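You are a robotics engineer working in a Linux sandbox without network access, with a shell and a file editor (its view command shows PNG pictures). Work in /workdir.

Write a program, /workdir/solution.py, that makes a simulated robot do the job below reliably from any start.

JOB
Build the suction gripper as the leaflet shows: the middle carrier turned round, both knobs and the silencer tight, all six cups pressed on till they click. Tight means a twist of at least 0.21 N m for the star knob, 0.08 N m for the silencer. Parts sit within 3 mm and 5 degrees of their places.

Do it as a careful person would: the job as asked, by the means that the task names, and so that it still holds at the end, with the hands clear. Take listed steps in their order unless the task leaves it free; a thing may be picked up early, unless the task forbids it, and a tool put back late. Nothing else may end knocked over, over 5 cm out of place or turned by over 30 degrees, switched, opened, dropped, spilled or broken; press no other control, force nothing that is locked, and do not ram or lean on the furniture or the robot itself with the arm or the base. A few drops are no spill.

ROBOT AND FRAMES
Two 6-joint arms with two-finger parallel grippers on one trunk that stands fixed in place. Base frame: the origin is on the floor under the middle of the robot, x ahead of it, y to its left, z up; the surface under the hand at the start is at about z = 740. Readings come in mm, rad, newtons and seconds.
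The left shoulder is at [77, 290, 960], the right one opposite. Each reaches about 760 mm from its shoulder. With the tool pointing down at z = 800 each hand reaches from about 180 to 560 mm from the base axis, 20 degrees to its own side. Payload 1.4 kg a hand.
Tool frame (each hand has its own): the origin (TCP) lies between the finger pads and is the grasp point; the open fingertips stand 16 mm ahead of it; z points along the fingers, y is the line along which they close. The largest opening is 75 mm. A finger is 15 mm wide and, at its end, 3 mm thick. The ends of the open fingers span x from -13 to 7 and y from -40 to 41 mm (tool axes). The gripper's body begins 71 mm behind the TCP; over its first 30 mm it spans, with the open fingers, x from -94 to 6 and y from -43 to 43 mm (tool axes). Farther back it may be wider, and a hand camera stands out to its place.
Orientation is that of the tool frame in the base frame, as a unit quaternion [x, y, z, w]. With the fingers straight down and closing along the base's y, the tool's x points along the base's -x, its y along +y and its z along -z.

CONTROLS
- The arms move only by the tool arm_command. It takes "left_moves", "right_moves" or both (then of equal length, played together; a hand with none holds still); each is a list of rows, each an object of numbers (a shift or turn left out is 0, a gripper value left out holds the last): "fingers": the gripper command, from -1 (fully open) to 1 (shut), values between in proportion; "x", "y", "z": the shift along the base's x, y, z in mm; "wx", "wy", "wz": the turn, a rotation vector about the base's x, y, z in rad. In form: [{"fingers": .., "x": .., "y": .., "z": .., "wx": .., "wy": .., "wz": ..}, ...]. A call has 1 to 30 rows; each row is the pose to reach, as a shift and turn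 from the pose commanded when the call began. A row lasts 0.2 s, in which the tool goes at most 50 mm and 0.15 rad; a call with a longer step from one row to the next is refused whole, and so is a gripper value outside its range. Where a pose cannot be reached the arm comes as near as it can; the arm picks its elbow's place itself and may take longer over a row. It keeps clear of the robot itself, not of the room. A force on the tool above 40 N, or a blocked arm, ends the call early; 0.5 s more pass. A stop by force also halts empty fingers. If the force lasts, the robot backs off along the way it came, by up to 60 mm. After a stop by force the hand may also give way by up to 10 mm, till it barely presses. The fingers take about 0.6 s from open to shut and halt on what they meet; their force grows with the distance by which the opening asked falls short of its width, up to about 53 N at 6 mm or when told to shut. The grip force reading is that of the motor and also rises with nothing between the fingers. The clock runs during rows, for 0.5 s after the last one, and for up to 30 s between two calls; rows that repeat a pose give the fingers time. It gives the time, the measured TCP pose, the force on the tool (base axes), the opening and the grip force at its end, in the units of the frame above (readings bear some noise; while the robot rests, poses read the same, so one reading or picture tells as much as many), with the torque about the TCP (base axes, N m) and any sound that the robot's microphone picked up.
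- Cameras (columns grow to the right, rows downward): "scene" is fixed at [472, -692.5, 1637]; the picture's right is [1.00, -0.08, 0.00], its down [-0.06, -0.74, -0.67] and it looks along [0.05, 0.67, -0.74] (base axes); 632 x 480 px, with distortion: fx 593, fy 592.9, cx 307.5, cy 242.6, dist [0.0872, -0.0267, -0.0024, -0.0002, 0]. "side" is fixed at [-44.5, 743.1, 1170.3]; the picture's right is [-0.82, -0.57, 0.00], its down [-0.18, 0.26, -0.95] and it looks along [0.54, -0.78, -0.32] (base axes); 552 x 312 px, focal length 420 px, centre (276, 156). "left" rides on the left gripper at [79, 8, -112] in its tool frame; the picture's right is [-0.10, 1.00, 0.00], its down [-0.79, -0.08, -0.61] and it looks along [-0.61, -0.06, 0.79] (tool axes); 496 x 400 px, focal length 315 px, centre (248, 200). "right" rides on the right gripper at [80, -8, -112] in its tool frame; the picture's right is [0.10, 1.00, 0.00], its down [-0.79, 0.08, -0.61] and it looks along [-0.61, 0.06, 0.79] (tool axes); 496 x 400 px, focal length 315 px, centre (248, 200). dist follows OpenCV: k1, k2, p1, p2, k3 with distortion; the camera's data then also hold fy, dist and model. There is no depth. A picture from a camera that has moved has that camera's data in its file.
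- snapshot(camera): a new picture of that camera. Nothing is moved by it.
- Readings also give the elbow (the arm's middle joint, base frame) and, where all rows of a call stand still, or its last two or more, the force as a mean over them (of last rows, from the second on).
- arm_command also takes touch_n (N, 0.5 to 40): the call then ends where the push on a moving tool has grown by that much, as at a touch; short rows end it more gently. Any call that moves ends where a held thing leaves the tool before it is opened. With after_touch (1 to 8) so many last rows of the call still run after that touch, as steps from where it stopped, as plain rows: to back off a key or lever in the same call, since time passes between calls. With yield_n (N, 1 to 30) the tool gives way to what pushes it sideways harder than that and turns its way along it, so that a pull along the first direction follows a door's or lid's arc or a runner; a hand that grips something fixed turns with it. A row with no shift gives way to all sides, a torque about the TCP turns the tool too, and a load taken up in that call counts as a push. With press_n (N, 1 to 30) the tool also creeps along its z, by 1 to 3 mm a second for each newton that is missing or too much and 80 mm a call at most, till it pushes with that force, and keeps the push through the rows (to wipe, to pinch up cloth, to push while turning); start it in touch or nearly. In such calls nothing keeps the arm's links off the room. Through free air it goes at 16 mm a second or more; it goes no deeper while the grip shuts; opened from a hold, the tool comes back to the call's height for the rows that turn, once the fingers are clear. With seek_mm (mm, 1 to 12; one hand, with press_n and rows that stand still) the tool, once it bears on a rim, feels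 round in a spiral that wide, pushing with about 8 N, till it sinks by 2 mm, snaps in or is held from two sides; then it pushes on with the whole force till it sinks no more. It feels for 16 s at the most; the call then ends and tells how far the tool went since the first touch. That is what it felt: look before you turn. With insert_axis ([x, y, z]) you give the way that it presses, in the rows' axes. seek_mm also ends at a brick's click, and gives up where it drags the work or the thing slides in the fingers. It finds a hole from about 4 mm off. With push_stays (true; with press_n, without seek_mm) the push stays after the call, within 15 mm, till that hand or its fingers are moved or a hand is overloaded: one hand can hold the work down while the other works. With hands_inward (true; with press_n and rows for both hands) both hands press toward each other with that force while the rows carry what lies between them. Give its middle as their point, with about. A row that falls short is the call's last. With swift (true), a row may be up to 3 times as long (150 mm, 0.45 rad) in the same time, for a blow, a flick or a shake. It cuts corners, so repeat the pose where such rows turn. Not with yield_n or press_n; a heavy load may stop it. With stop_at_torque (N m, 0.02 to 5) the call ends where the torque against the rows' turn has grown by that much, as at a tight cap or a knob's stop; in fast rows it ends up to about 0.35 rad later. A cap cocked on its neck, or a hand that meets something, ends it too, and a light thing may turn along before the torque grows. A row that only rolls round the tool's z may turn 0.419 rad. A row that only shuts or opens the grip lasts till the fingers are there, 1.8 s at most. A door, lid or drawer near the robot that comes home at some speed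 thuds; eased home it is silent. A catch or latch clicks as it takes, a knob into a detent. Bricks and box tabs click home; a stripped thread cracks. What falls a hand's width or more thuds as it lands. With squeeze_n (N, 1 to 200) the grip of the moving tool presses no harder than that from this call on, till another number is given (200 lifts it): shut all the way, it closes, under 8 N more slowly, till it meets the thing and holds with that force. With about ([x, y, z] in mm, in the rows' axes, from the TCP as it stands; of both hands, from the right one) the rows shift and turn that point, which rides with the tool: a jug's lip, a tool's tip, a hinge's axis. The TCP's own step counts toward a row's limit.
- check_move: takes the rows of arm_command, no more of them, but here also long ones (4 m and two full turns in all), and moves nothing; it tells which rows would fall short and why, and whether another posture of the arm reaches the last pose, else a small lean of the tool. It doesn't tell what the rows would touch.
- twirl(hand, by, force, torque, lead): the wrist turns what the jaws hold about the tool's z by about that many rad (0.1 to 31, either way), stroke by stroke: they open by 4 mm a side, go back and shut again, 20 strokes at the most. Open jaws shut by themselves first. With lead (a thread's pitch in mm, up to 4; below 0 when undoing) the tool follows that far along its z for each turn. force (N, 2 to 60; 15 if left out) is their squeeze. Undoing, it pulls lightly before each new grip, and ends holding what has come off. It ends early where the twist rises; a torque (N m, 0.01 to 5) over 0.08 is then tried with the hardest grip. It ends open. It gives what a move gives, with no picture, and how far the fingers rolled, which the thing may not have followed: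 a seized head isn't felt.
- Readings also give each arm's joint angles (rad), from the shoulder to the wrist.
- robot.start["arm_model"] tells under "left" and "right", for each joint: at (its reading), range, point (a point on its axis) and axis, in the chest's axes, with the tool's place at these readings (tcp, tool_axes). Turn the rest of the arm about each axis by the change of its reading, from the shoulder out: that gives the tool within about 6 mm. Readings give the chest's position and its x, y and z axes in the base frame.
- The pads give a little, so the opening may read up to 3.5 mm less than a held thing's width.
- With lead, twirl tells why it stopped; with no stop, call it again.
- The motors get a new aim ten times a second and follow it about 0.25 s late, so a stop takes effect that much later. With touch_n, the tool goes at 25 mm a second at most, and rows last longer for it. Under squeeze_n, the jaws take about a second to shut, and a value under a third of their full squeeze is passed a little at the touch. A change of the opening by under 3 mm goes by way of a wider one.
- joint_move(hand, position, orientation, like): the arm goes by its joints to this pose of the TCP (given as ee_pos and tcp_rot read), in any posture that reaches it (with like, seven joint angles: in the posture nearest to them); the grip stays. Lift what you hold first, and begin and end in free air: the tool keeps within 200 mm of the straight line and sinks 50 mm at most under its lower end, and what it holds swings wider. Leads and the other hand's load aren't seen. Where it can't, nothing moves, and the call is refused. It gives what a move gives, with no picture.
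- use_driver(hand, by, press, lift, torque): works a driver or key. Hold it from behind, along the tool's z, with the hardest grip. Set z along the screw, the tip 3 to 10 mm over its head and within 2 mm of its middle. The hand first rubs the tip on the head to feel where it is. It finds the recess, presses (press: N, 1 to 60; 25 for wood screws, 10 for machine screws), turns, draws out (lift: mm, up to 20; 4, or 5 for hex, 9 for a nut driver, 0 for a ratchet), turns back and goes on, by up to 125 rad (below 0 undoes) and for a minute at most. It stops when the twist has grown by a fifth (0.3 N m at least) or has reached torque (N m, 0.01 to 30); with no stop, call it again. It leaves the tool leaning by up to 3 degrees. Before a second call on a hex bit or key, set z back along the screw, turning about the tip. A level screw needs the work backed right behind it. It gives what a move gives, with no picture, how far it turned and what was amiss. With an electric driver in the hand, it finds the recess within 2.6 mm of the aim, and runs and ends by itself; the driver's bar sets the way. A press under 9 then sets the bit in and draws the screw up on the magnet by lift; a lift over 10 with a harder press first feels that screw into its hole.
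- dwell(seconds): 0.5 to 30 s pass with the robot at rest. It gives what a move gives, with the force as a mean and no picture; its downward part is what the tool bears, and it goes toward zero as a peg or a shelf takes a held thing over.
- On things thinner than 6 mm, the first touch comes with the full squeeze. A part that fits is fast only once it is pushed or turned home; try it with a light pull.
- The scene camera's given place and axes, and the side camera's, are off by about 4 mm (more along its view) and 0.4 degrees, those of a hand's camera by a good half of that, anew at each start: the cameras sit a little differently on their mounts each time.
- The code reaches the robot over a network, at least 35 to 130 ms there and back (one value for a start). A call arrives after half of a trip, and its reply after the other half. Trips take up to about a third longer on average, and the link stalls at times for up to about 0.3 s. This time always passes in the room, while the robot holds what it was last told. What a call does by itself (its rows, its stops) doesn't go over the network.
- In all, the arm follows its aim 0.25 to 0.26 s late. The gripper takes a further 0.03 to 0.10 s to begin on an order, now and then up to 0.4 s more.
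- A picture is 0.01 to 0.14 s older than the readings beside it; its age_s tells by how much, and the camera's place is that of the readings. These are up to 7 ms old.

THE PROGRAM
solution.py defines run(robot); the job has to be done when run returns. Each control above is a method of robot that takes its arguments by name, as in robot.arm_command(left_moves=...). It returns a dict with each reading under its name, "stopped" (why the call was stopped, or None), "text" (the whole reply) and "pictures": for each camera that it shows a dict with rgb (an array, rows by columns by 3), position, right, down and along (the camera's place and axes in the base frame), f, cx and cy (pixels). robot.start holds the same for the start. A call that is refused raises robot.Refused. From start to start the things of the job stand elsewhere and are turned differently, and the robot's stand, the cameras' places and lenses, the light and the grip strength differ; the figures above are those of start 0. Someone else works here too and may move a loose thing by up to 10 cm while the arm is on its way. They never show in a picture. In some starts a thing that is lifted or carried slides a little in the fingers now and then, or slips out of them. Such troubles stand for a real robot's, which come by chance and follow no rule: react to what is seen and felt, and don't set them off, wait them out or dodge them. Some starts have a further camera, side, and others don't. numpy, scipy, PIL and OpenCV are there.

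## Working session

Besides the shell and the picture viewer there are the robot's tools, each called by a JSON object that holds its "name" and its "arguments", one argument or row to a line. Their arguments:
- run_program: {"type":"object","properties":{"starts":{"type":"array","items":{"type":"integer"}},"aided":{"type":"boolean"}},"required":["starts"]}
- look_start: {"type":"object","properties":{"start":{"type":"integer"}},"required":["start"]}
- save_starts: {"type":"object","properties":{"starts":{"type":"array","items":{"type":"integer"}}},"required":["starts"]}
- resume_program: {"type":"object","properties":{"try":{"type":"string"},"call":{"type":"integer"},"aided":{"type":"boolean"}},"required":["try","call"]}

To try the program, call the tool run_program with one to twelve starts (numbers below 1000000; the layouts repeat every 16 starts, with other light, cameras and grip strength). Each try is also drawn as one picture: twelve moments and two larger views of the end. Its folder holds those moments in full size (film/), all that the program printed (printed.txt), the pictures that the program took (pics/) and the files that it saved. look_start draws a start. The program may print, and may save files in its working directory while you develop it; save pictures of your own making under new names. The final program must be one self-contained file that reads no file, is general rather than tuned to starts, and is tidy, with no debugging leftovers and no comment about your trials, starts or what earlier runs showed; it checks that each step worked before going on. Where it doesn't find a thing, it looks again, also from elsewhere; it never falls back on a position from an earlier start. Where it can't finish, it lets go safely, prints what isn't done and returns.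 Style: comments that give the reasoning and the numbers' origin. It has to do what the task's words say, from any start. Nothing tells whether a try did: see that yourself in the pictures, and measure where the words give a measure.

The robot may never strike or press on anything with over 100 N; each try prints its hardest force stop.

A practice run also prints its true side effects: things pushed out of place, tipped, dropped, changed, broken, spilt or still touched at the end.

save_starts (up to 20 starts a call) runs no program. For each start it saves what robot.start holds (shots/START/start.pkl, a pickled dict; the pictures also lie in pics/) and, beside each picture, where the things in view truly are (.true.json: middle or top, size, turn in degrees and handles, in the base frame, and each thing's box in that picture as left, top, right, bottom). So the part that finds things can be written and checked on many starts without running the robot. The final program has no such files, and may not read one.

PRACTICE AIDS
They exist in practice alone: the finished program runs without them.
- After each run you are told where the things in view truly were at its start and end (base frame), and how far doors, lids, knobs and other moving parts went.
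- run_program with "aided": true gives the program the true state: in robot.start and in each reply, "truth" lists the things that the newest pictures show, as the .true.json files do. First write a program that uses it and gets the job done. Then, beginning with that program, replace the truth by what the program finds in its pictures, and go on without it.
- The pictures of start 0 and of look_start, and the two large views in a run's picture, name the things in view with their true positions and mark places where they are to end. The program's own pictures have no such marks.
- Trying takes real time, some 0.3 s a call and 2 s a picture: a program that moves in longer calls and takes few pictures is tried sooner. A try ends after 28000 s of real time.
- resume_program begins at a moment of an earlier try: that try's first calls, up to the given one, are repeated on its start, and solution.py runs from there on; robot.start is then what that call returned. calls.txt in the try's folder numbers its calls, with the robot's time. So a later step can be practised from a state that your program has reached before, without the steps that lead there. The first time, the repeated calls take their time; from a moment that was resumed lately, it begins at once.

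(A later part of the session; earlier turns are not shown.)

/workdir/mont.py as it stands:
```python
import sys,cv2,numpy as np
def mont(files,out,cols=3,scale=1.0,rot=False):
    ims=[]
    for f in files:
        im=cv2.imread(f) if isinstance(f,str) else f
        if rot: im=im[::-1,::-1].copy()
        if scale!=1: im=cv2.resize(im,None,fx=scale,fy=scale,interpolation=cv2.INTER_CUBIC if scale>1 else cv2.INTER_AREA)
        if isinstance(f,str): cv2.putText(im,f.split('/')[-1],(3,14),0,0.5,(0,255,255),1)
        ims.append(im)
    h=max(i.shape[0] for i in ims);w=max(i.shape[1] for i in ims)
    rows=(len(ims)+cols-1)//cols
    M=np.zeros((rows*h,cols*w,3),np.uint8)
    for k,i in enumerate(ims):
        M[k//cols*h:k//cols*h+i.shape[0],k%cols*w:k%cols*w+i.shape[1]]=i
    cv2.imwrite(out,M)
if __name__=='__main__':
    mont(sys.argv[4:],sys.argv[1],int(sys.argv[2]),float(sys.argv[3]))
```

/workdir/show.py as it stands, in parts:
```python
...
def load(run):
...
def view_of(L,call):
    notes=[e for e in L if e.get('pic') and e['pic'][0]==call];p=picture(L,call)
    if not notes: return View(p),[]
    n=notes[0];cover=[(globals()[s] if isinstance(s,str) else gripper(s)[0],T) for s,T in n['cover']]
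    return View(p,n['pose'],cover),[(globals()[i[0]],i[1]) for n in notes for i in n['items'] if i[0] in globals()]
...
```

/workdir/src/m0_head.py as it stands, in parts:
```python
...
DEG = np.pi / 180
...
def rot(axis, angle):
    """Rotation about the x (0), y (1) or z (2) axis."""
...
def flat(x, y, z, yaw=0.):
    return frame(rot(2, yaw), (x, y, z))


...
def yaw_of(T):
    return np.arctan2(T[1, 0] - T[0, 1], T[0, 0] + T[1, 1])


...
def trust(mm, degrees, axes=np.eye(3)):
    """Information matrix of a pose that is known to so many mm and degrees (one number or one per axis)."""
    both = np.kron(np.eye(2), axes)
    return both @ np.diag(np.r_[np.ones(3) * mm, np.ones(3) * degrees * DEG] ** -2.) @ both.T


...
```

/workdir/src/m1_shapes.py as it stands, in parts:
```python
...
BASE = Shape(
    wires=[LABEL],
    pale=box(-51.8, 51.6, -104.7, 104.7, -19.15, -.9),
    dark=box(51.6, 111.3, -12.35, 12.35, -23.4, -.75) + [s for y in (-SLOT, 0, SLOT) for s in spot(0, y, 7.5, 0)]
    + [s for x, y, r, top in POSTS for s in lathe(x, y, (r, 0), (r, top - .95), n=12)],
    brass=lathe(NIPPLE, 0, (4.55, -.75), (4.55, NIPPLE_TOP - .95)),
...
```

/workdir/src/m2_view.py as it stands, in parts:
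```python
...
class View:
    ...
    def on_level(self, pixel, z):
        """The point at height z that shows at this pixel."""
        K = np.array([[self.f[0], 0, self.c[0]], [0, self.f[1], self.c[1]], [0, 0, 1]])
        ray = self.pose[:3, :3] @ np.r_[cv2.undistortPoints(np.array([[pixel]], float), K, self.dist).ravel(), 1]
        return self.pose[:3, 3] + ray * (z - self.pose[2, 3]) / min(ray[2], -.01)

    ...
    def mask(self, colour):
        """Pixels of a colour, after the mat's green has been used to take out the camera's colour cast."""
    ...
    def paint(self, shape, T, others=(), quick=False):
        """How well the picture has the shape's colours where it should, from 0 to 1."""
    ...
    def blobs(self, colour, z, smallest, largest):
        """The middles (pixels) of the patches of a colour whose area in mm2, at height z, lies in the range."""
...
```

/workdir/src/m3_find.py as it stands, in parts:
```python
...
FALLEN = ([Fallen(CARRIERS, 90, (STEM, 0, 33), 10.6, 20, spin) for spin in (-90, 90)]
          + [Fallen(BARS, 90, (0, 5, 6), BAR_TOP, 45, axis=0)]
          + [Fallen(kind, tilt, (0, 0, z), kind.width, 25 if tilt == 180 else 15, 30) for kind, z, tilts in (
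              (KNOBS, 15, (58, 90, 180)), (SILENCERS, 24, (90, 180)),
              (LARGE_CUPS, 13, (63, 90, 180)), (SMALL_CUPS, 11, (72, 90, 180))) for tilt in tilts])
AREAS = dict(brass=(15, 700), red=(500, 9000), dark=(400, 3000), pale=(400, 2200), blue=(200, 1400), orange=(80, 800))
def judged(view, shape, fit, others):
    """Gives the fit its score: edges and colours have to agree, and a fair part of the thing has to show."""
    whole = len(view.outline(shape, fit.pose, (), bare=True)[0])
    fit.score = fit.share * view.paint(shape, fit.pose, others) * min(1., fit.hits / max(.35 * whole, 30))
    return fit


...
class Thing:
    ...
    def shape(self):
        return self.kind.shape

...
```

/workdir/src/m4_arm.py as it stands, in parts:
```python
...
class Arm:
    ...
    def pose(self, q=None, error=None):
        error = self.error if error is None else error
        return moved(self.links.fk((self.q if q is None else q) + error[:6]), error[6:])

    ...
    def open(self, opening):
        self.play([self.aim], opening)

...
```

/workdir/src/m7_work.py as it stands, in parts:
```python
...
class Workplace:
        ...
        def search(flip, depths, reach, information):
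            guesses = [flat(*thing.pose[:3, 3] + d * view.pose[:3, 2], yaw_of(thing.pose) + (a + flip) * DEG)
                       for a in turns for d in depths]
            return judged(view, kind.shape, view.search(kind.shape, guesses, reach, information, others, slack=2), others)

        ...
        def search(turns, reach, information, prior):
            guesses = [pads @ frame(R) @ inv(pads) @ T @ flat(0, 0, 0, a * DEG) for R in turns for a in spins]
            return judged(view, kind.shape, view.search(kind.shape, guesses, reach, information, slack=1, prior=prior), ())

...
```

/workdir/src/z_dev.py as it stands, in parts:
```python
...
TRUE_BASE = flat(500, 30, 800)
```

```bash
cd /workdir && cat src/m8_job.py src/z_dev.py; cat sh.py show.py L.py
```

```text
# ---------------------------------------------------------------- the job

PITCH = 1.25        # of the studs' threads, and about that of the silencer's
SQUEEZE = 35.       # with this grip the fingers slip before a thread can suffer: at 1 N m on a knob, 0.4 on the silencer
DRAG = .23          # the joints' friction adds up to 0.16 N m to the twist that is read; the rest is margin


def height_over(view, shape, T, seat):
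    """How high a round part stands over its seat, if it is on the seat's axis.

    A picture tells direction far better than distance, so the part is slid along the line of sight onto that axis.
    """
    eye, middle = apply(inv(seat), [view.pose[:3, 3], apply(T, shape.middle)])
    ray = middle - eye
    return eye[2] - ray[2] * (eye[:2] @ ray[:2]) / (ray[:2] @ ray[:2]) - shape.middle[2]


class Job(Workplace):
    def __init__(self, robot):
        super().__init__(robot)
        self.slots = leaflet_slots()

    # -------- setting parts on

    def line_up(self, arm, goal):
        """Looks at load and base together: the tool pose at which the load would sit at the goal, and its height now."""
        view, kind = arm.look(), arm.load.kind
        self.in_hand(arm, view)
        seat, load = self.sight_base(arm, view) @ goal, arm.pose() @ arm.hold
        height = gap(load, seat)[2]
        if kind.round:
            seat = seat @ flat(0, 0, 0, yaw_of(inv(seat) @ load))
            height = (height + height_over(view, kind.shape, load, seat)) / 2
        note('off', off=gap(load, seat), height=height)  #dev
        return seat @ inv(arm.hold), height

    def lower(self, arm, slot, T):
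        """From just above its pins, stud or stem, lowers the load toward its seat, where the tool would be at T."""
        touching, foot = moved(T, UP * slot.rise), arm.hold[:3, 3]
        arm.trim(touching, foot, not slot.kind.round)
        arm.dip(touching, foot, 6. if slot.kind.round else 8.)
        note('dipped', miss=gap(arm.pose() @ arm.hold, touching @ arm.hold))  #dev
        if slot.kind.round:
            arm.bear(moved(T, UP * min(slot.thread, slot.rise - 6)), foot, 4.)
        elif gap(touching, arm.pose())[2] > 3:      # a long part that stands on a pin would be prised round in the fingers
            arm.go(moved(T, -UP * 7), step=3., free=False, rest=2)
        note('lowered', miss=gap(arm.pose() @ arm.hold, T @ arm.hold))  #dev

    def press_home(self, arm, slot, goal, T, height):
        """Presses a cup that has found its stem till it clicks. From 20 N on, the fingers would slide down the cup."""
        for force in (8., 12., 16.):
            if not arm.clicked and height < slot.rise - 1.5:
                arm.bear(T, arm.hold[:3, 3], force)
                arm.relax()
                T, height = self.line_up(arm, goal)
        return arm.clicked or height < 1

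    def set_on(self, arm, slot):
        """Brings the load onto its pins, stud or stem. How far ahead a small part is, is least sure, so tries vary that."""
        kind = slot.kind
        cost, goal = self.planner.ending(slot, arm, arm.hold, self.bench.points())
        if cost == np.inf:
            raise Setback('the %s is held badly' % kind.name)
        self.travel(arm, moved(self.bench.base @ goal @ inv(arm.hold), UP * (slot.rise + 22)))
        checkpoint(self, 'above ' + slot.name)  #dev
        T, _ = self.line_up(arm, goal)
        arm.clicked = False
        for ahead in (0, 0, -1.5, 1.5, -3, 3, 0, 0):
            arm.go(arm.pose(arm.joints(moved(T, UP * slot.rise)) - [0, .012, 0, 0, 0, 0]), step=4.)     # some 5 mm above
            T, _ = self.line_up(arm, goal)
            self.lower(arm, slot, moved(T, ahead * kind.round * rot(2, heading_of(T))[:, 0]))
            arm.relax()
            T, height = self.line_up(arm, goal)
            if self.press_home(arm, slot, goal, T, height) if kind in CUPS else height < slot.thread + 1.8:
                return goal
            arm.go(moved(T, UP * (slot.rise + 12)), step=5.)
        raise Setback('the %s does not go on' % slot.name)

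    def gauge(self, arm, slot):
        """Looks at a mounted part: its pose as this arm sees it, and how high it stands over its seat."""
        view, thing, shape = arm.look(), slot.thing, slot.kind.shape
        shift = self.sight_base(arm, view) @ inv(self.bench.base)
        seat = shift @ self.bench.base @ slot.pose
        others = [(other, shift @ T) for other, T in self.bench.solids(thing, ('mounted',))]
        spins, spin = ([-20, 0, 20], 20) if slot.kind is KNOBS else ([0], 1)
        guesses = [shift @ thing.pose @ flat(0, 0, 0, a * DEG) for a in spins]
        fit = judged(view, shape, view.search(shape, guesses, 5., trust((1, 1, 3), (.5, .5, spin)), others, slack=1), others)
        height = height_over(view, shape, fit.pose, seat) if slot.kind.round else gap(fit.pose, seat)[2]
        note('gauge', view, [(shape, fit)], gap=gap(fit.pose, shift @ thing.pose), height=height)  #dev
        if fit.score < .2 or norm(gap(fit.pose, seat)[:2]) > (5 if slot.kind.round else 3):
            raise Setback('the %s is not seen in its place' % slot.name)
        seen = seat @ flat(0, 0, height, yaw_of(inv(seat) @ fit.pose))
        thing.pose = inv(shift) @ seen
        return seen, height

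    def mount(self, slot):
        """Fetches a part, sets it on, lets go and checks that it has stayed."""
        if not slot.thing:
            arm = self.take(self.round_up(slot.kind), functools.partial(self.planner.ending, slot))
            goal = self.set_on(arm, slot)
            self.planner.tried.clear()
            slot.thing = thing = arm.load
            thing.pose, thing.state = moved(self.bench.base @ goal, UP * slot.thread), 'mounted'
            if slot.twist:      # a first turn under a light push, so that the thread holds it
                T, axis = arm.pose(), apply(arm.pose(), arm.hold[:3, 3])
                angle = self.planner.sweep(arm, T, axis, slot.kind, self.planner.around(slot))[0]
                arm.twist(T, axis, 0., max(angle, -60 * DEG), push=3.)
            self.let_go(arm, slot.kind)
        else:
            arm = self.visit(slot.thing)
        if self.gauge(arm, slot)[1] > slot.thread + 2.5:
            raise Setback('the %s stands too high' % slot.name)
        if not slot.kind.round:
            self.bench.join(slot)

    # -------- screwing

    def screw(self, slot, leave=0.):
        """Turns a part down its thread stroke by stroke, till it is tight or only so many mm are left."""
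        kind = slot.kind
        arm, grasp, lo, hi = self.planner.screwing(slot)
        heading, seen = np.clip(arm.outward(slot.thing.pose[:3, 3]), lo, hi), slot.thing.pose
        note('screw', side=arm.side, lean=grasp.lean / DEG, lo=lo / DEG, hi=hi / DEG)  #dev
        self.travel(arm, backed(flat(*seen[:3, 3], heading) @ grasp.holding, HOVER), kind.opening)
        for distance in (CLOSE, 0):
            seen, _ = self.gauge(arm, slot)
            arm.go(backed(flat(*seen[:3, 3], heading) @ grasp.holding, distance))
        lowest = np.inf     # the least that can be left, by all looks so far and the turns since
        for _ in range(int(3 * slot.thread / PITCH * 2 * np.pi / (hi - lo))):
            seen, height = self.gauge(arm, slot)
            if leave and height < leave + .1:
                return self.let_go(arm, kind)
            T, axis = flat(*seen[:3, 3]) @ grasp.holding, seen[:3, 3]
            # The pads have to meet two lobes of a star each, or their squeeze would turn it.
            start = hi + .1 - (hi + .1 - yaw_of(seen)) % kind.period if kind.period else hi
            end = max(lo, start - (height - leave) / PITCH * 2 * np.pi) if leave else lo
            arm.follow([arm.joints(turned(T, axis, a)) for a in heading + (start - heading) * eased(abs(start - heading) / .17)])
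            arm.grip(kind, SQUEEZE)
            lowest = min(lowest, height)
            heading, tight = self.stroke(arm, slot, T, axis, start, end, lowest < .8, 3. * (height > slot.thread - .6))
            lowest -= (start - heading) / (2 * np.pi) * PITCH
            slot.thing.pose = slot.thing.pose @ flat(0, 0, 0, heading - start)
            if tight and height < 1.5:
                return self.let_go(arm, kind)
            arm.relax()
            arm.open(kind.opening)
        raise Setback('the %s does not get tight' % slot.name)

    @staticmethod
    def stroke(arm, slot, T, axis, start, end, near_seat, push):
        """One clockwise stroke: the heading that it ends at, and whether the part has come tight.

        The soft wrist winds up by 0.1 rad for 1 N m, so near the seat the twist is read after each such step.
        """
        steps = int((start - end) / .1) + 1 if near_seat else 1
        for a, b in itertools.pairwise(np.linspace(start, end, steps + 1)):
            twist = arm.twist(T, axis, a, b, push)
            feel(arm, 'twist', slot.kind.name)  #dev
            if twist > slot.twist + DRAG:
                twist = arm.twist(T, axis, b, b - .03)      # a mere catch would give way now
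                feel(arm, 'twist more', slot.kind.name)  #dev
                if twist > slot.twist + DRAG:
                    return heading_of(arm.pose()), True
        return end, False

    # -------- the whole

    def clear_hands(self):
        """After a setback: draws both hands clear, and puts down what they still hold."""
        for arm in self.arms:
            thing = arm.load if arm.load and arm.load.state == 'held' else None
            if thing and arm.holds(thing.kind):
                arm.go(moved(arm.pose(), UP * 30), step=6.)
                held = flat(0, 0, 0, -heading_of(inv(arm.hold)) * thing.kind.round) @ inv(arm.hold)
                spot = self.planner.refuge(arm, thing.kind, held, self.bench.points())[1]
                if spot is None:
                    raise Setback('there is no room to put the %s down' % thing.kind.name)
                self.put_down(arm, spot)
            elif not arm.parked:
                if thing:
                    self.bench.things.remove(thing)
                    self.bench.upset.add(thing.kind.upright)
                arm.load = None
                arm.relax()
                arm.open(min(75, arm.opening + 14))
                arm.go(backed(arm.pose(), 45), step=8.)

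    def finish(self):
        self.clear_hands()
        for arm in self.arms:
            self.park(arm)

    def attempt(self, step, *arguments):
        """Does a step and tells whether it has worked. After a setback it looks the bench over and tries again."""
        for tries in range(6):
            try:
                if tries and self.bench.base is not None:
                    self.clear_hands()
                    self.survey(self.scene(), .01)
                step(*arguments)
                return True
            except (Setback, self.robot.Refused) as trouble:
                print('Setback: %s.' % trouble)
                note('SETBACK', why=str(trouble))  #dev
        return False

    def steps(self):
        """The leaflet's order. One knob alone would lever the bar up, so the first waits just short of its seat."""
        right, left, silencer = (slot for slot in self.slots if slot.twist)
        yield 'find the base', self.find_base
        for arm in self.arms[::-1]:
            yield 'calibrate the %s arm' % arm.side, self.calibrate, arm
        for kind in KINDS:
            yield 'look for each %s' % kind.name, self.hunt, kind
        for slot in self.slots:
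            yield 'fit the ' + slot.name, self.mount, slot
            if slot is right:
                yield 'run the right knob down', self.screw, right, .6
            for screwed in [left, right, left] if slot is left else [silencer] * (slot is silencer):
                yield 'tighten the ' + screwed.name, self.screw, screwed

    def work(self):
        steps = list(self.steps())
        while steps:
            checkpoint(self, steps[0][0], len(steps))  #dev
            if not self.attempt(*steps[0][1:]):
                break
            del steps[0]
        self.attempt(self.finish)
        print('Not done: %s.' % ', '.join(step[0] for step in steps) if steps else 'The suction gripper is built.')


def run(robot):
    Job(robot).work()


# ---------------------------------------------------------------- dev harness
import pickle, base64, time, traceback
np.set_printoptions(precision=1, suppress=True, linewidth=200)
LOG, CALLS, T0 = [], [0], time.time()
RESUME, LEFT = None, [0]
def way_name(k): return 'up' if k is k.upright else 'F%d' % FALLEN.index(k)
def as_fit(t):
    f = Fit(t.pose); f.score = t.score; return f
def shape_name(s):
    for i, k in enumerate(FALLEN):
        if k.shape is s: return 'F%d' % i
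    return next((k for k, v in globals().items() if v is s), 'ASSEMBLY%d' % len(s.solids) if len(s.solids) > 20 else None)
def note(tag, view=None, items=(), quiet=False, **data):
    e = dict(tag=tag, call=CALLS[0], **data)
    if view is not None:
        e.update(pic=view.call, pose=view.pose, cover=[(shape_name(s) or LAST_OPENING[0], T) for s, T in view.cover],
                 items=[(shape_name(s), f.pose, f.share, f.hits, f.score) for s, f in items])
    LOG.append(e)
    if not quiet:
        def show(k, v):
            if isinstance(v, np.ndarray) and v.shape == (6,) and k in ('gap', 'miss', 'off'): return str(v * [1, 1, 1, 57.3, 57.3, 57.3])
            return '%.2f' % v if isinstance(v, float) else str(np.array(v) if isinstance(v, list) else v)
        LINES.append('%d %s %s %s' % (CALLS[0], tag, ' '.join('(%.2f %d %.2f)' % (f.share, f.hits, f.score) for _, f in items), ' '.join(k + '=' + show(k, v) for k, v in data.items())))
LINES, LAST_OPENING = [], [75]
_init = View.__init__
def _view_init(self, picture, *a, **k):
    _init(self, picture, *a, **k); self.call = picture.get('call')
View.__init__ = _view_init
class Spy:
    def __init__(self, robot):
        self.robot, self.Refused, self.start = robot, robot.Refused, dict(robot.start)
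        if RESUME: self.start.update(RESUME['start'])
        LOG.append(dict(tag='start', call=0, reply={k: v for k, v in self.start.items() if k != 'pictures'}))
    def __getattr__(self, name):
        def call(**kw):
            CALLS[0] += 1
            o = getattr(self.robot, name)(**kw)
            for c, p in o.get('pictures', {}).items():
                p['call'] = (CALLS[0], c)
            for s in ('left', 'right'):
                if s + '_moves' in kw: LAST_OPENING[0] = o[s + '_gripper_width']
            r = dict(o); r['pictures'] = {c: {k: (cv2.imencode('.png', v)[1] if k == 'rgb' else v) for k, v in p.items()} for c, p in o.get('pictures', {}).items()}
            LOG.append(dict(tag='call', call=CALLS[0], name=name, kw=kw, reply=r))
            extra = [l for l in o.get('text', '').split('\n') if l and not l.startswith(('left_', 'right_', 'chest', 'clock')) and 'allow a turn' not in l]
            if name != 'snapshot' and name != 'check_move' and (extra or o.get('stopped')): LINES.append('%d   >> %s | %s' % (CALLS[0], o.get('stopped'), ' | '.join(extra)))
            return o
        return call
def checkpoint(job, tag, left=None):
    if left is not None: LEFT[0] = left
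    th = job.bench.things
    def plain(o, skip): return {k: v for k, v in vars(o).items() if k not in skip}
    state = dict(start={k: job.robot.start[k] for k in ('arm_model', 'chest position')}, base=job.bench.base, leaflet=job.bench.leaflet, call=CALLS[0], left=LEFT[0],
                 upset=[KINDS.index(k) for k in job.bench.upset], things=[((KINDS + FALLEN).index(t.kind), plain(t, ('kind', 'shape'))) for t in th],
                 slots=[th.index(s.thing) if s.thing else None for s in job.slots],
                 arms=[(plain(a, ('robot', 'links', 'load', 'reply')), th.index(a.load) if a.load else None) for a in job.arms])
    LOG.append(dict(tag='checkpoint', name=tag, call=CALLS[0], state=pickle.dumps(state)))
    LINES.append('%d == %s  (%.0f s, clock %.0f)' % (CALLS[0], tag, time.time() - T0, max(a.reply['clock'] for a in job.arms)))
def restored(robot):
    job = Job(robot)
    job.bench.base = RESUME['base']; job.bench.leaflet = RESUME.get('leaflet'); th = job.bench.things; CALLS[0] = RESUME['call']
    for k, d in RESUME['things']:
        th.append(Thing((KINDS + FALLEN)[k], None)); vars(th[-1]).update(d)
    job.bench.upset = {KINDS[k] for k in RESUME.get('upset', [])}
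    for s, i in zip(job.slots, RESUME['slots']): s.thing = None if i is None else th[i]
    for s in job.slots:
        if s.thing and s.thing.state == 'joined': job.bench.join(s)
    for a, (d, i) in zip(job.arms, RESUME['arms']):
        vars(a).update(d); a.load = None if i is None else th[i]
    return job
_run = globals().get('run')
def run(robot):
    if RESUME and 'left_ee_pos' not in robot.start: robot.start.update(RESUME['reply'])
    try: body(Spy(robot))
    except Exception: LINES.append(traceback.format_exc()); print(LINES[-1][-900:])
    finally:
        pickle.dump(LOG, open('log.pkl', 'wb')); open('lines.txt', 'w').write('\n'.join(LINES) + '\n')
        print('calls', CALLS[0], 'real %.0f s' % (time.time() - T0))
def body(robot):
    if not RESUME: return _run(robot)
    job = restored(robot); steps = list(job.steps())[-RESUME['left']:]
    job.steps = lambda: steps
    job.work()
def tru(arm, name, near=None):
    ts = [t for t in arm.reply.get('truth', []) if t['name'] == name]
    near = arm.pose()[:3, 3] if near is None else near
    t = min(ts, key=lambda t: norm(near - t['centre']), default=None)
    return t and '%s yaw %d tilt %d' % (t['centre'], t['yaw'], t['tilt'])
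def feel(arm, tag, name):
    r, s = arm.reply, arm.side
    note(tag, t=r['clock'], p=arm.pose()[:3, 3], head=heading_of(arm.pose()) / DEG, lag=(arm.aim - arm.q) * 1e3, F=r[s + '_ft_force'], M=str(r[s + '_ft_torque']), w=arm.opening, true=tru(arm, name))
TRUE_BASE = flat(500, 30, 800)
"""sh.py [-r] [-a] run:call ... : overlays of the (first, or -a all) fits noted for those picture calls"""
from show import *
a=[x for x in sys.argv[1:] if x[0]!='-'];Ls={};ims=[];s=1.6 if len(a)<3 else 1.25 if len(a)<7 else .95
for x in a:
    run,c=x.split(':');run=run if '_' in run else run[:3]+'_start'+run[4:];c=int(c)
    if run not in Ls: Ls[run]=load(run)
    L=Ls[run];v,items=view_of(L,c)
    if '-a' not in sys.argv: items=[(globals()[n['items'][0][0]],n['items'][0][1]) for n in L if n.get('pic') and n['pic'][0]==c and n['items'] and n['items'][0][0] in globals()]
    im=draw(v,[] if '-r' in sys.argv else [(sh,T,[]) for sh,T in items],s)
    if v.size[0]!=496: im=cv2.resize(im,(round(496*s),round(400*s)))
    cv2.putText(im,x,(3,16),0,.6,(0,255,255),2);ims.append(im)
mont(ims,'v/a.png',2 if len(ims) in(2,4) else min(4 if len(ims)>6 else 3,len(ims)))
"""show.py run call call ... : overlays of the fits noted for those picture calls"""
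from dv import *
_b=Bench()
for _s in leaflet_slots()[:4]: _s.thing=Thing(_s.kind,None);_b.join(_s);globals()['ASSEMBLY%d'%len(_b.assembly.solids)]=_b.assembly
for _o,_n in zip((26,35,44,47),[k for k in globals() if k.startswith('ASSEMBLY')]): globals()['OLD%d'%_o]=globals()[_n]
_a=joined((BASE,np.eye(4)),*[(x.kind.shape,x.pose) for x in leaflet_slots()[:4]]);globals()['ASSEMBLY%d'%len(_a.solids)]=_a
for _i,_k in enumerate(FALLEN): globals()['F%d'%_i]=_k.shape
def load(run):
    L=pickle.load(open(f'/workdir/runs/{run}/log.pkl','rb'))
    if run[:3]<='008':
        for e in L:
            if 'items' in e: e['items']=[((i[0] or '').replace('ASSEMBLY','OLD'),)+i[1:] for i in e['items']]
    if os.path.exists(f'/workdir/rb/{run}.pkl') and not os.environ.get('OLD'):
        rb=pickle.load(open(f'/workdir/rb/{run}.pkl','rb'))
        for e in L:
            if e['tag']=='base' and e.get('pic') and e['pic'][0] in rb:
                T,share,hits,_=rb[e['pic'][0]];F=e['items'][0][1];g=e['gap'];G=frame(Rotation.from_rotvec(-g[3:]).as_matrix()@F[:3,:3],F[:3,3]-g[:3])
                e['items']=[(e['items'][0][0],T,share,hits,0)];e['gap']=gap(T,G)
    return L
def picture(L,call):
    e=[e for e in L if e['tag']=='call' and e['call']==call][0];c,p=list(e['reply']['pictures'].items())[0]
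    p=dict(p);p['rgb']=cv2.imdecode(p['rgb'],1);return p
def view_of(L,call):
    notes=[e for e in L if e.get('pic') and e['pic'][0]==call];p=picture(L,call)
    if not notes: return View(p),[]
    n=notes[0];cover=[(globals()[s] if isinstance(s,str) else gripper(s)[0],T) for s,T in n['cover']]
    return View(p,n['pose'],cover),[(globals()[i[0]],i[1]) for n in notes for i in n['items'] if i[0] in globals()]
if __name__=='__main__':
    raw='-r' in sys.argv;a=[x for x in sys.argv[1:] if x!='-r']
    L=load(a[0]);ims=[];s=2 if len(a)<4 else 1.3
    for c in map(int,a[1:]):
        v,items=view_of(L,c)
        im=draw(v,[] if raw else [(sh,T,[o for o in items if o[1] is not T]) for sh,T in items],s)
        if v.size[0]==496: im=im[::-1,::-1].copy() if False else im
        cv2.putText(im,str(c),(3,16),0,.6,(0,255,255),2);ims.append(im)
    mont(ims,'v/a.png',2 if len(ims) in(2,4) else min(3,len(ims)))
"""L.py run from to [regex-exclude] : lines of a run between calls"""
import sys,re
r,a,b=sys.argv[1],int(sys.argv[2]),int(sys.argv[3]);ex=sys.argv[4] if len(sys.argv)>4 else '^$'
for l in open(f'runs/{r}/lines.txt'):
    m=re.match(r'(\d+) ',l)
    if m and a<=int(m[1])<=b and not re.search(ex,l): print(re.sub(r'\[ +','[',re.sub(r'  +',' ',l.rstrip()))[:190])
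```

```bash
cd /workdir && export OMP_NUM_THREADS=1 && python3 L.py 018_start21 40 120 '^\d+ (learn|calib)' | head -80; timeout 100 python3 sh.py -a 018.21:55 018.21:66 018.21:77 018.21:88 018.104:67 018.104:78
```

```text
48 DROPPED s=[([480.0, 202.0, 766.0], 0), ([482.0, 289.0, 766.0], 0), ([462.0, 362.0, 766.0], 0)]
48 == recover 0 cup carrier (116 s, clock 112)
49 survey clamp bar (0.00 0 0.91) ways=up
49 survey cup carrier (0.00 0 0.73) (0.00 0 0.65) (0.00 0 0.60) ways=up up up
49 survey large suction cup (0.00 0 0.83) (0.00 0 0.73) (0.00 0 0.70) ways=up up up
49 survey small suction cup (0.00 0 0.54) (0.00 0 0.47) ways=up up
49 survey star knob (0.00 0 0.60) (0.00 0 0.59) ways=up up
49 survey silencer (0.00 0 0.57) ways=up
51 inspect (0.00 0 0.80) (0.00 0 0.78) (0.00 0 0.70) ways=up up up
53 inspect (0.00 0 0.79) (0.00 0 0.76) (0.00 0 0.74) ways=up up up
55 inspect (0.00 0 0.74) ways=up
55 SETBACK why=the cup carrier is not where it was
60 survey clamp bar (0.00 0 0.91) ways=up
60 survey cup carrier (0.00 0 0.73) (0.00 0 0.65) (0.00 0 0.60) ways=up up up
60 survey large suction cup (0.00 0 0.83) (0.00 0 0.78) (0.00 0 0.73) ways=up up up
60 survey small suction cup (0.00 0 0.54) (0.00 0 0.47) ways=up up
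60 survey star knob (0.00 0 0.60) (0.00 0 0.59) ways=up up
60 survey silencer (0.00 0 0.58) ways=up
62 inspect (0.00 0 0.79) (0.00 0 0.76) (0.00 0 0.71) ways=up up up
64 inspect (0.00 0 0.81) (0.00 0 0.73) (0.00 0 0.73) ways=up up up
66 inspect (0.00 0 0.72) ways=up
66 SETBACK why=the cup carrier is not where it was
71 survey clamp bar (0.00 0 0.92) ways=up
71 survey cup carrier (0.00 0 0.73) (0.00 0 0.65) (0.00 0 0.60) ways=up up up
71 survey large suction cup (0.00 0 0.83) (0.00 0 0.78) (0.00 0 0.73) ways=up up up
71 survey small suction cup (0.00 0 0.54) (0.00 0 0.54) ways=up up
71 survey star knob (0.00 0 0.60) (0.00 0 0.59) ways=up up
71 survey silencer (0.00 0 0.57) ways=up
73 inspect (0.00 0 0.75) (0.00 0 0.73) (0.00 0 0.53) ways=up up up
75 inspect (0.00 0 0.75) (0.00 0 0.72) (0.00 0 0.59) ways=up up up
77 inspect (0.00 0 0.71) ways=up
77 SETBACK why=the cup carrier is not where it was
82 survey clamp bar (0.00 0 0.91) ways=up
82 survey cup carrier (0.00 0 0.72) (0.00 0 0.66) (0.00 0 0.60) ways=up up up
82 survey large suction cup (0.00 0 0.83) (0.00 0 0.78) (0.00 0 0.73) ways=up up up
82 survey small suction cup (0.00 0 0.54) (0.00 0 0.54) ways=up up
82 survey star knob (0.00 0 0.61) (0.00 0 0.59) ways=up up
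82 survey silencer (0.00 0 0.63) ways=up
84 inspect (0.00 0 0.78) (0.00 0 0.74) (0.00 0 0.45) ways=up up up
86 inspect (0.00 0 0.81) (0.00 0 0.79) (0.00 0 0.65) (0.00 0 0.46) ways=up up up up
88 inspect (0.00 0 0.69) ways=up
88 SETBACK why=the cup carrier is not where it was
93 survey clamp bar (0.00 0 0.91) ways=up
93 survey cup carrier (0.00 0 0.73) (0.00 0 0.64) (0.00 0 0.60) ways=up up up
93 survey large suction cup (0.00 0 0.83) (0.00 0 0.73) (0.00 0 0.70) ways=up up up
93 survey small suction cup (0.00 0 0.54) (0.00 0 0.54) ways=up up
93 survey star knob (0.00 0 0.60) (0.00 0 0.59) ways=up up
93 survey silencer (0.00 0 0.63) ways=up
95 inspect (0.00 0 0.79) (0.00 0 0.76) (0.00 0 0.61) ways=up up up
97 inspect (0.00 0 0.73) (0.00 0 0.64) ways=up up
99 inspect (0.00 0 0.72) ways=up
99 SETBACK why=the cup carrier is not where it was
104 survey clamp bar (0.00 0 0.91) ways=up
104 survey cup carrier (0.00 0 0.73) (0.00 0 0.65) (0.00 0 0.60) ways=up up up
104 survey large suction cup (0.00 0 0.77) (0.00 0 0.73) (0.00 0 0.70) ways=up up up
104 survey small suction cup (0.00 0 0.54) (0.00 0 0.54) ways=up up
104 survey star knob (0.00 0 0.60) (0.00 0 0.59) ways=up up
104 survey silencer (0.00 0 0.58) ways=up
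106 inspect (0.00 0 0.69) (0.00 0 0.67) ways=up up
108 inspect (0.00 0 0.81) (0.00 0 0.73) (0.00 0 0.72) ways=up up up
110 inspect (0.00 0 0.72) ways=up
110 SETBACK why=the cup carrier is not where it was
116 RECOVERED s=[([480.0, 202.0, 766.0], 0), ([482.0, 289.0, 766.0], 0), ([462.0, 362.0, 766.0], 0)]
116 == drop 1 clamp bar (932 s, clock 495)
116 plan direct=9.00 take=[9. inf] final=0.00
116 plan side=left at=[632.7 201.7] lean=20.00 tilt=21.00 along=0 spot=False
118 sight (0.94 381 0.68) gap=[-0.9 -1.8 -0.5 0.6 -0.7 0.1]
120 sight (0.92 443 0.65) gap=[0.4 1.2 -0. -0.3 0.1 -0. ]
```

View /workdir/v/a.png

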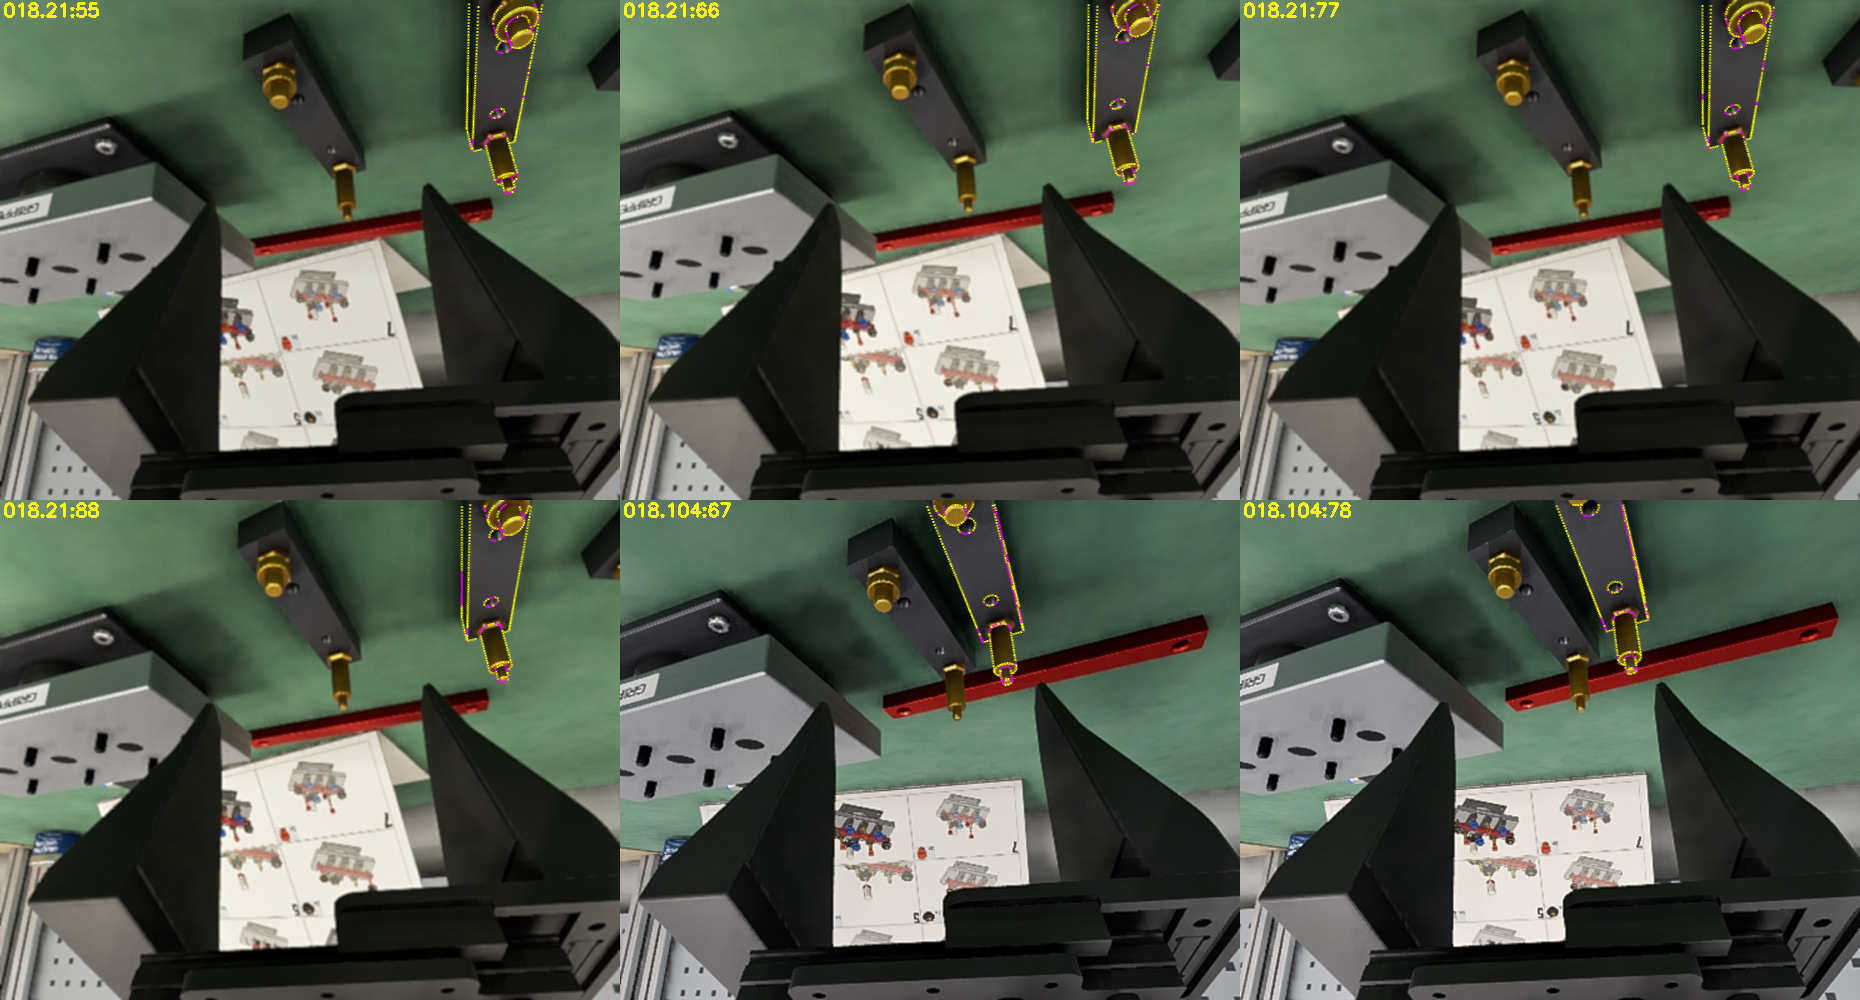

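```bash
cd /workdir && export OMP_NUM_THREADS=1 && cat dv.py && cat > w1.py <<'E'
from show import *
run,c=sys.argv[1].split(':');run=run[:3]+'_start'+run[4:];c=int(c)
L=load(run);v,items=view_of(L,c)
kind=globals()[sys.argv[2]] if sys.argv[2][0]!='F' else FALLEN[int(sys.argv[2][1:])]
others=[(BASE,TRUE_BASE)]
print(v.pose[:3,3])
yaws = np.arange(0, kind.period - .01, min(15 * DEG, kind.period / (4 if kind.round else 36))) if kind.period else [0]
for colour in sorted({c for c, _ in kind.marks}):
    marks = [np.array(p, float) for c, p in kind.marks if c == colour]
    for pixel in v.blobs(colour, kind.level + marks[0][2], *AREAS[colour]):
        spots = [v.on_level(pixel, kind.level + mark[2]) for mark in marks]
        guesses = [flat(*(at - rot(2, yaw) @ mark), yaw) for at, mark in zip(spots, marks) for yaw in yaws]
        paints = np.array([v.paint(kind.shape, T, quick=True) for T in guesses])
        best = [guesses[i] for i in np.argsort(-paints)[:4 if kind is kind.upright else 24] if paints[i] > .3]
        print(colour,pixel,spots[0],np.sort(paints)[::-1][:4]*100,[int(yaw_of(b)/DEG) for b in best[:6]])
        if best:
            fit = judged(v,kind.shape,v.search(kind.shape, best, 10., trust((20, 20, 5), (.3, .3, 20)), others, slack=1),others)
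            print('   ',fit.pose[:3,3],yaw_of(fit.pose)/DEG,fit.share,fit.hits,fit.score)
cv2.imwrite('v/a.png',np.hstack([v.rgb[...,::-1]]+[np.dstack([v.mask(c)*255]*3).astype(np.uint8) for c in {c for c in kind.shape.colours} if c in v.masks]))
E
timeout 100 python3 w1.py 018.21:55 CARRIERS
```

```text
import pickle,json,glob,time,sys,os
for f in sorted(x[:-3] for x in os.listdir('/workdir/src') if x[0]=='m'): exec(open(f'/workdir/src/{f}.py').read())
from mont import mont
np.set_printoptions(precision=1,suppress=True,linewidth=200)
def draw(view,items,s=2,im=None):
    im=cv2.resize(view.rgb[:,:,::-1],None,fx=s,fy=s,interpolation=cv2.INTER_CUBIC) if im is None else im
    for shape,T,others in items:
        X,D=view.outline(shape,T,others)
        if not len(X): continue
        uv,n=view.normals(T,X,D);off,mag=view.nearest_edges(uv,n,1.5)
        for p,o,m in zip(uv,off,mag):
            cv2.circle(im,tuple(np.round(((p+.5)*s-.5)*8).astype(int)),3,(0,255,255) if m>0 and abs(o)<.8 else (255,0,255),-1,cv2.LINE_AA,3)
    return im
def truth(st):
    th={}
    for f in glob.glob(f'/workdir/shots/{st}/pics/*true.json'):
        j=json.load(open(f))
        for t in (j if isinstance(j,list) else j['things']): th[t['name'],tuple(t['centre'])]=t
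    return list(th.values())
def classes(v):
    im=np.zeros_like(v.rgb)+np.uint8([0,110,0])
    for c,k in dict(pale=(255,255,255),dark=(0,0,0),blue=(255,0,0),orange=(0,140,255),red=(0,0,255),brass=(0,255,255)).items(): im[v.mask(c)]=k
    return imTraceback (most recent call last):
  File "/workdir/w1.py", line 5, in <module>
    others=[(BASE,TRUE_BASE)]
                  ^^^^^^^^^
NameError: name 'TRUE_BASE' is not defined
```

View /workdir/v/a.png

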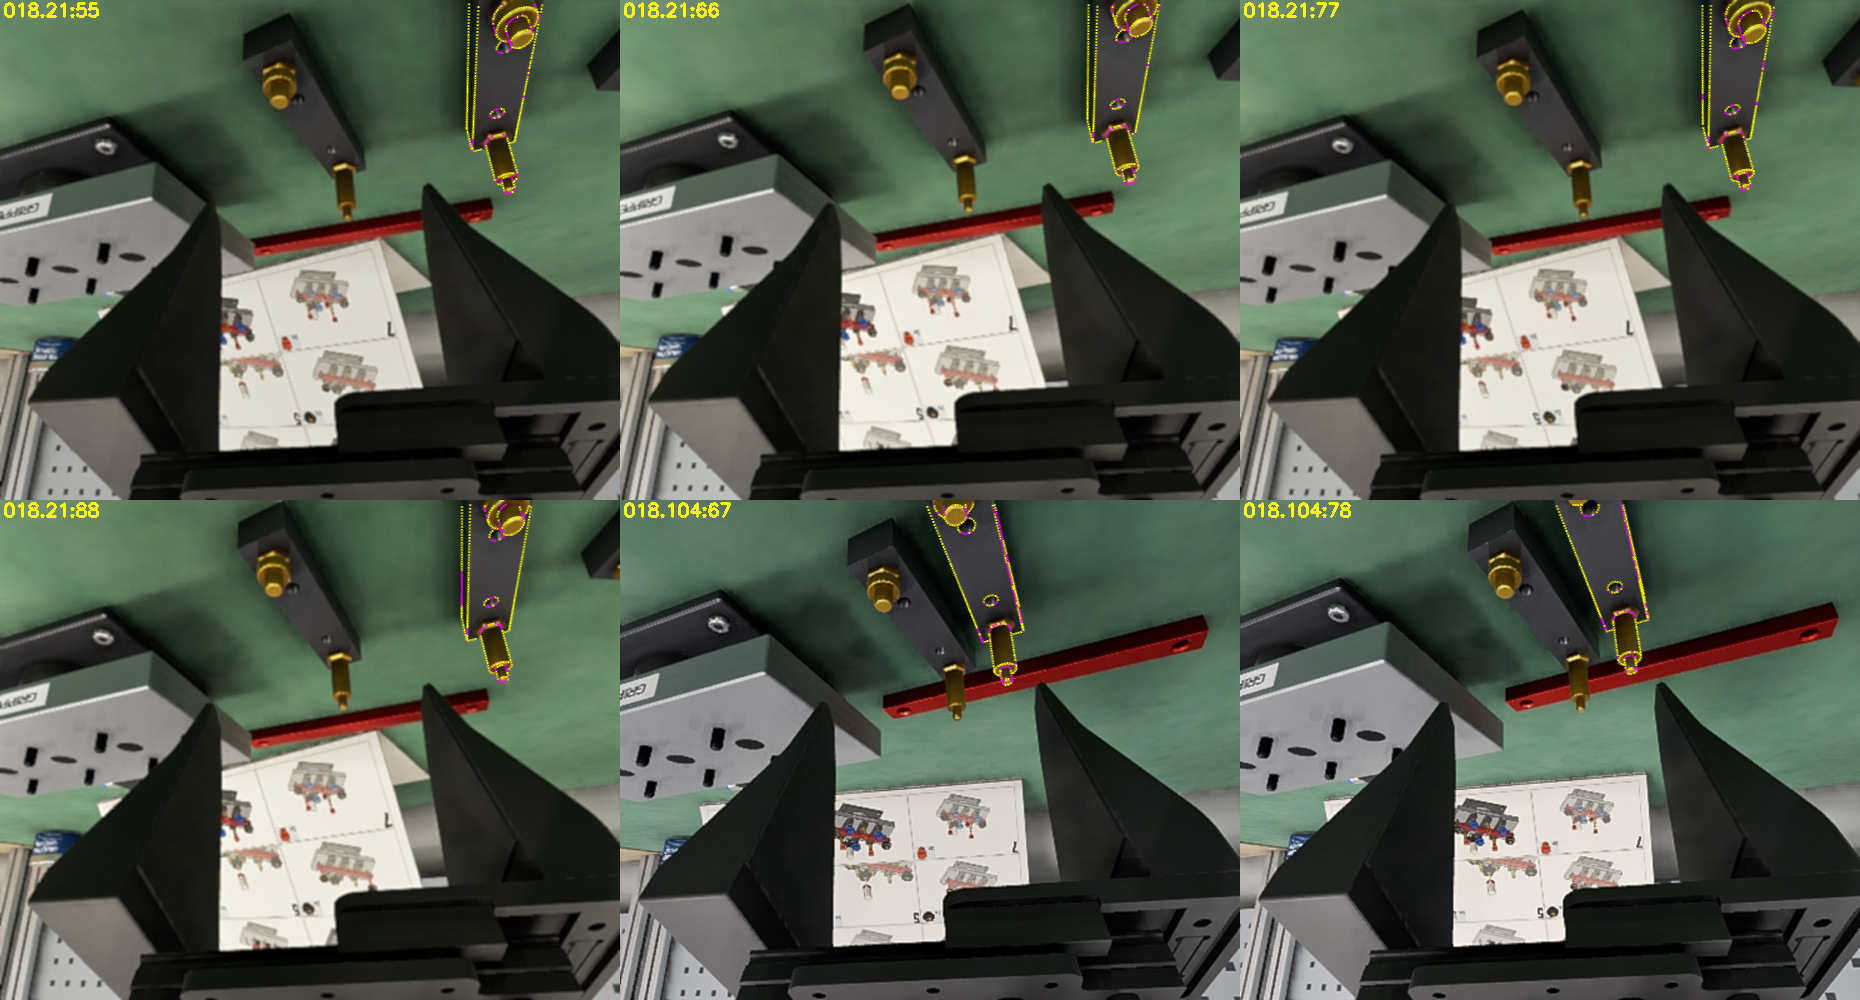

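```bash
cd /workdir && export OMP_NUM_THREADS=1 && echo "TRUE_BASE=flat(500,30,800)" >> dv.py && timeout 100 python3 w1.py 018.21:55 CARRIERS
```

```text
[324.3 247.  887.8]
brass [412.5  17.5] [432.  287.9 773. ] [100. 100. 100. 100.] [119, 130, 140, 150]
    [414.  319.4 739.3] 133.633232316575 0.5471698113207547 87 0.09827710741067135
brass [222.9  67.6] [429.1 205.9 773. ] [88.5 84.5 82.6 82. ] [160, 169, 150, 140]
    [397.7 207.3 741.3] 174.01993104564966 0.3355263157894737 102 0.09363880145722005
brass [396.5 110.2] [494.3 288.  773. ] [74.3 67.8 67.6 62.3] [0, -10, 180, 20]
    [472.2 291.4 741.8] 0.7885625862689662 0.5677749360613811 222 0.4525790668168906
brass [403.5 137.4] [527.3 295.5 773. ] [66.3 61.5 59.8 54. ] [0, 10, 20, -170]
    [480.4 292.6 738. ] 1.5892491751129274 0.8150851581508516 335 0.7364798678427553
brass [273.7 134.3] [491.1 215.2 773. ] [54.3 53.7 50.1 48.3] [10, 180, -170, -10]
    [466.6 205.9 739.9] -173.2972113585234 0.4344978165938865 199 0.2556031223951059
brass [276.9 161.9] [526.6 209.  773. ] [65.8 60.4 55.1 50.3] [0, 10, 180, 169]
    [489.5 202.1 731.1] 9.927584765208604 0.30528846153846156 127 0.21839255983494096
```

```bash
cd /workdir && export OMP_NUM_THREADS=1 && cat > w2.py <<'E'
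from show import *
out=[]
for run in sorted(glob.glob('runs/018_*')):
    run=run[5:];L=load(run);kind=None;n=0
    for e in L:
        if e['tag']=='checkpoint' and e['name'].startswith(('drop','recover')): kind=e['name'].split(' ',2)[2]
        if e.get('pic') and (e['tag']=='inspect' or e['tag']=='survey '+str(kind)):
            c=e['pic'][0];r=[x for x in L if x['tag']=='call' and x['call']==c][0]['reply']
            tr=[t for t in r.get('truth',[]) if t['name']==kind]
            key=(run,kind,e['pic'][1],tuple(np.round(e['pose'][:3,3]/15)),str([t['centre'] for t in tr]))
            if key in [o['key'] for o in out]: continue
            cam,p=list(r['pictures'].items())[0]
            out.append(dict(key=key,run=run,call=c,kind=kind,tag=e['tag'],cam=cam,p=p,pose=e['pose'],cover=e['cover'],truth=tr,old=[(i[0],i[1],i[4]) for i in e['items']]));n+=1
    print(run,n)
pickle.dump(out,open('w2.pkl','wb'))
import collections;print(collections.Counter((o['kind'],o['tag'][:4],o['cam']=='scene') for o in out));print(out[3]['truth'])
E
(ulimit -v 3000000; timeout 300 python3 w2.py)
```

```text
018_start102 47
018_start104 46
018_start107 73
018_start11 68
018_start112 51
018_start21 70
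Counter({('cup carrier', 'insp', False): 119, ('large suction cup', 'insp', False): 54, ('small suction cup', 'insp', False): 45, ('small suction cup', 'surv', False): 34, ('star knob', 'insp', False): 32, ('cup carrier', 'surv', True): 12, ('star knob', 'surv', True): 11, ('silencer', 'insp', False): 10, ('silencer', 'surv', True): 7, ('small suction cup', 'surv', True): 7, ('clamp bar', 'surv', True): 6, ('clamp bar', 'insp', False): 6, ('large suction cup', 'surv', True): 6, ('large suction cup', 'surv', False): 4, ('silencer', 'surv', False): 1, ('star knob', 'surv', False): 1})
[{'name': 'cup carrier', 'centre': [429.0, 187.0, 766.0], 'size': [100.0, 22.0, 51.0], 'yaw': 35.0, 'tilt': 0, 'foot_top_z': [740.0, 791.0]}, {'name': 'cup carrier', 'centre': [415.0, 273.0, 766.0], 'size': [100.0, 22.0, 51.0], 'yaw': -31.0, 'tilt': 0, 'foot_top_z': [740.0, 791.0]}, {'name': 'cup carrier', 'centre': [514.0, 383.0, 766.0], 'size': [100.0, 22.0, 51.0], 'yaw': 7.0, 'tilt': 0, 'foot_top_z': [740.0, 791.0]}]
```

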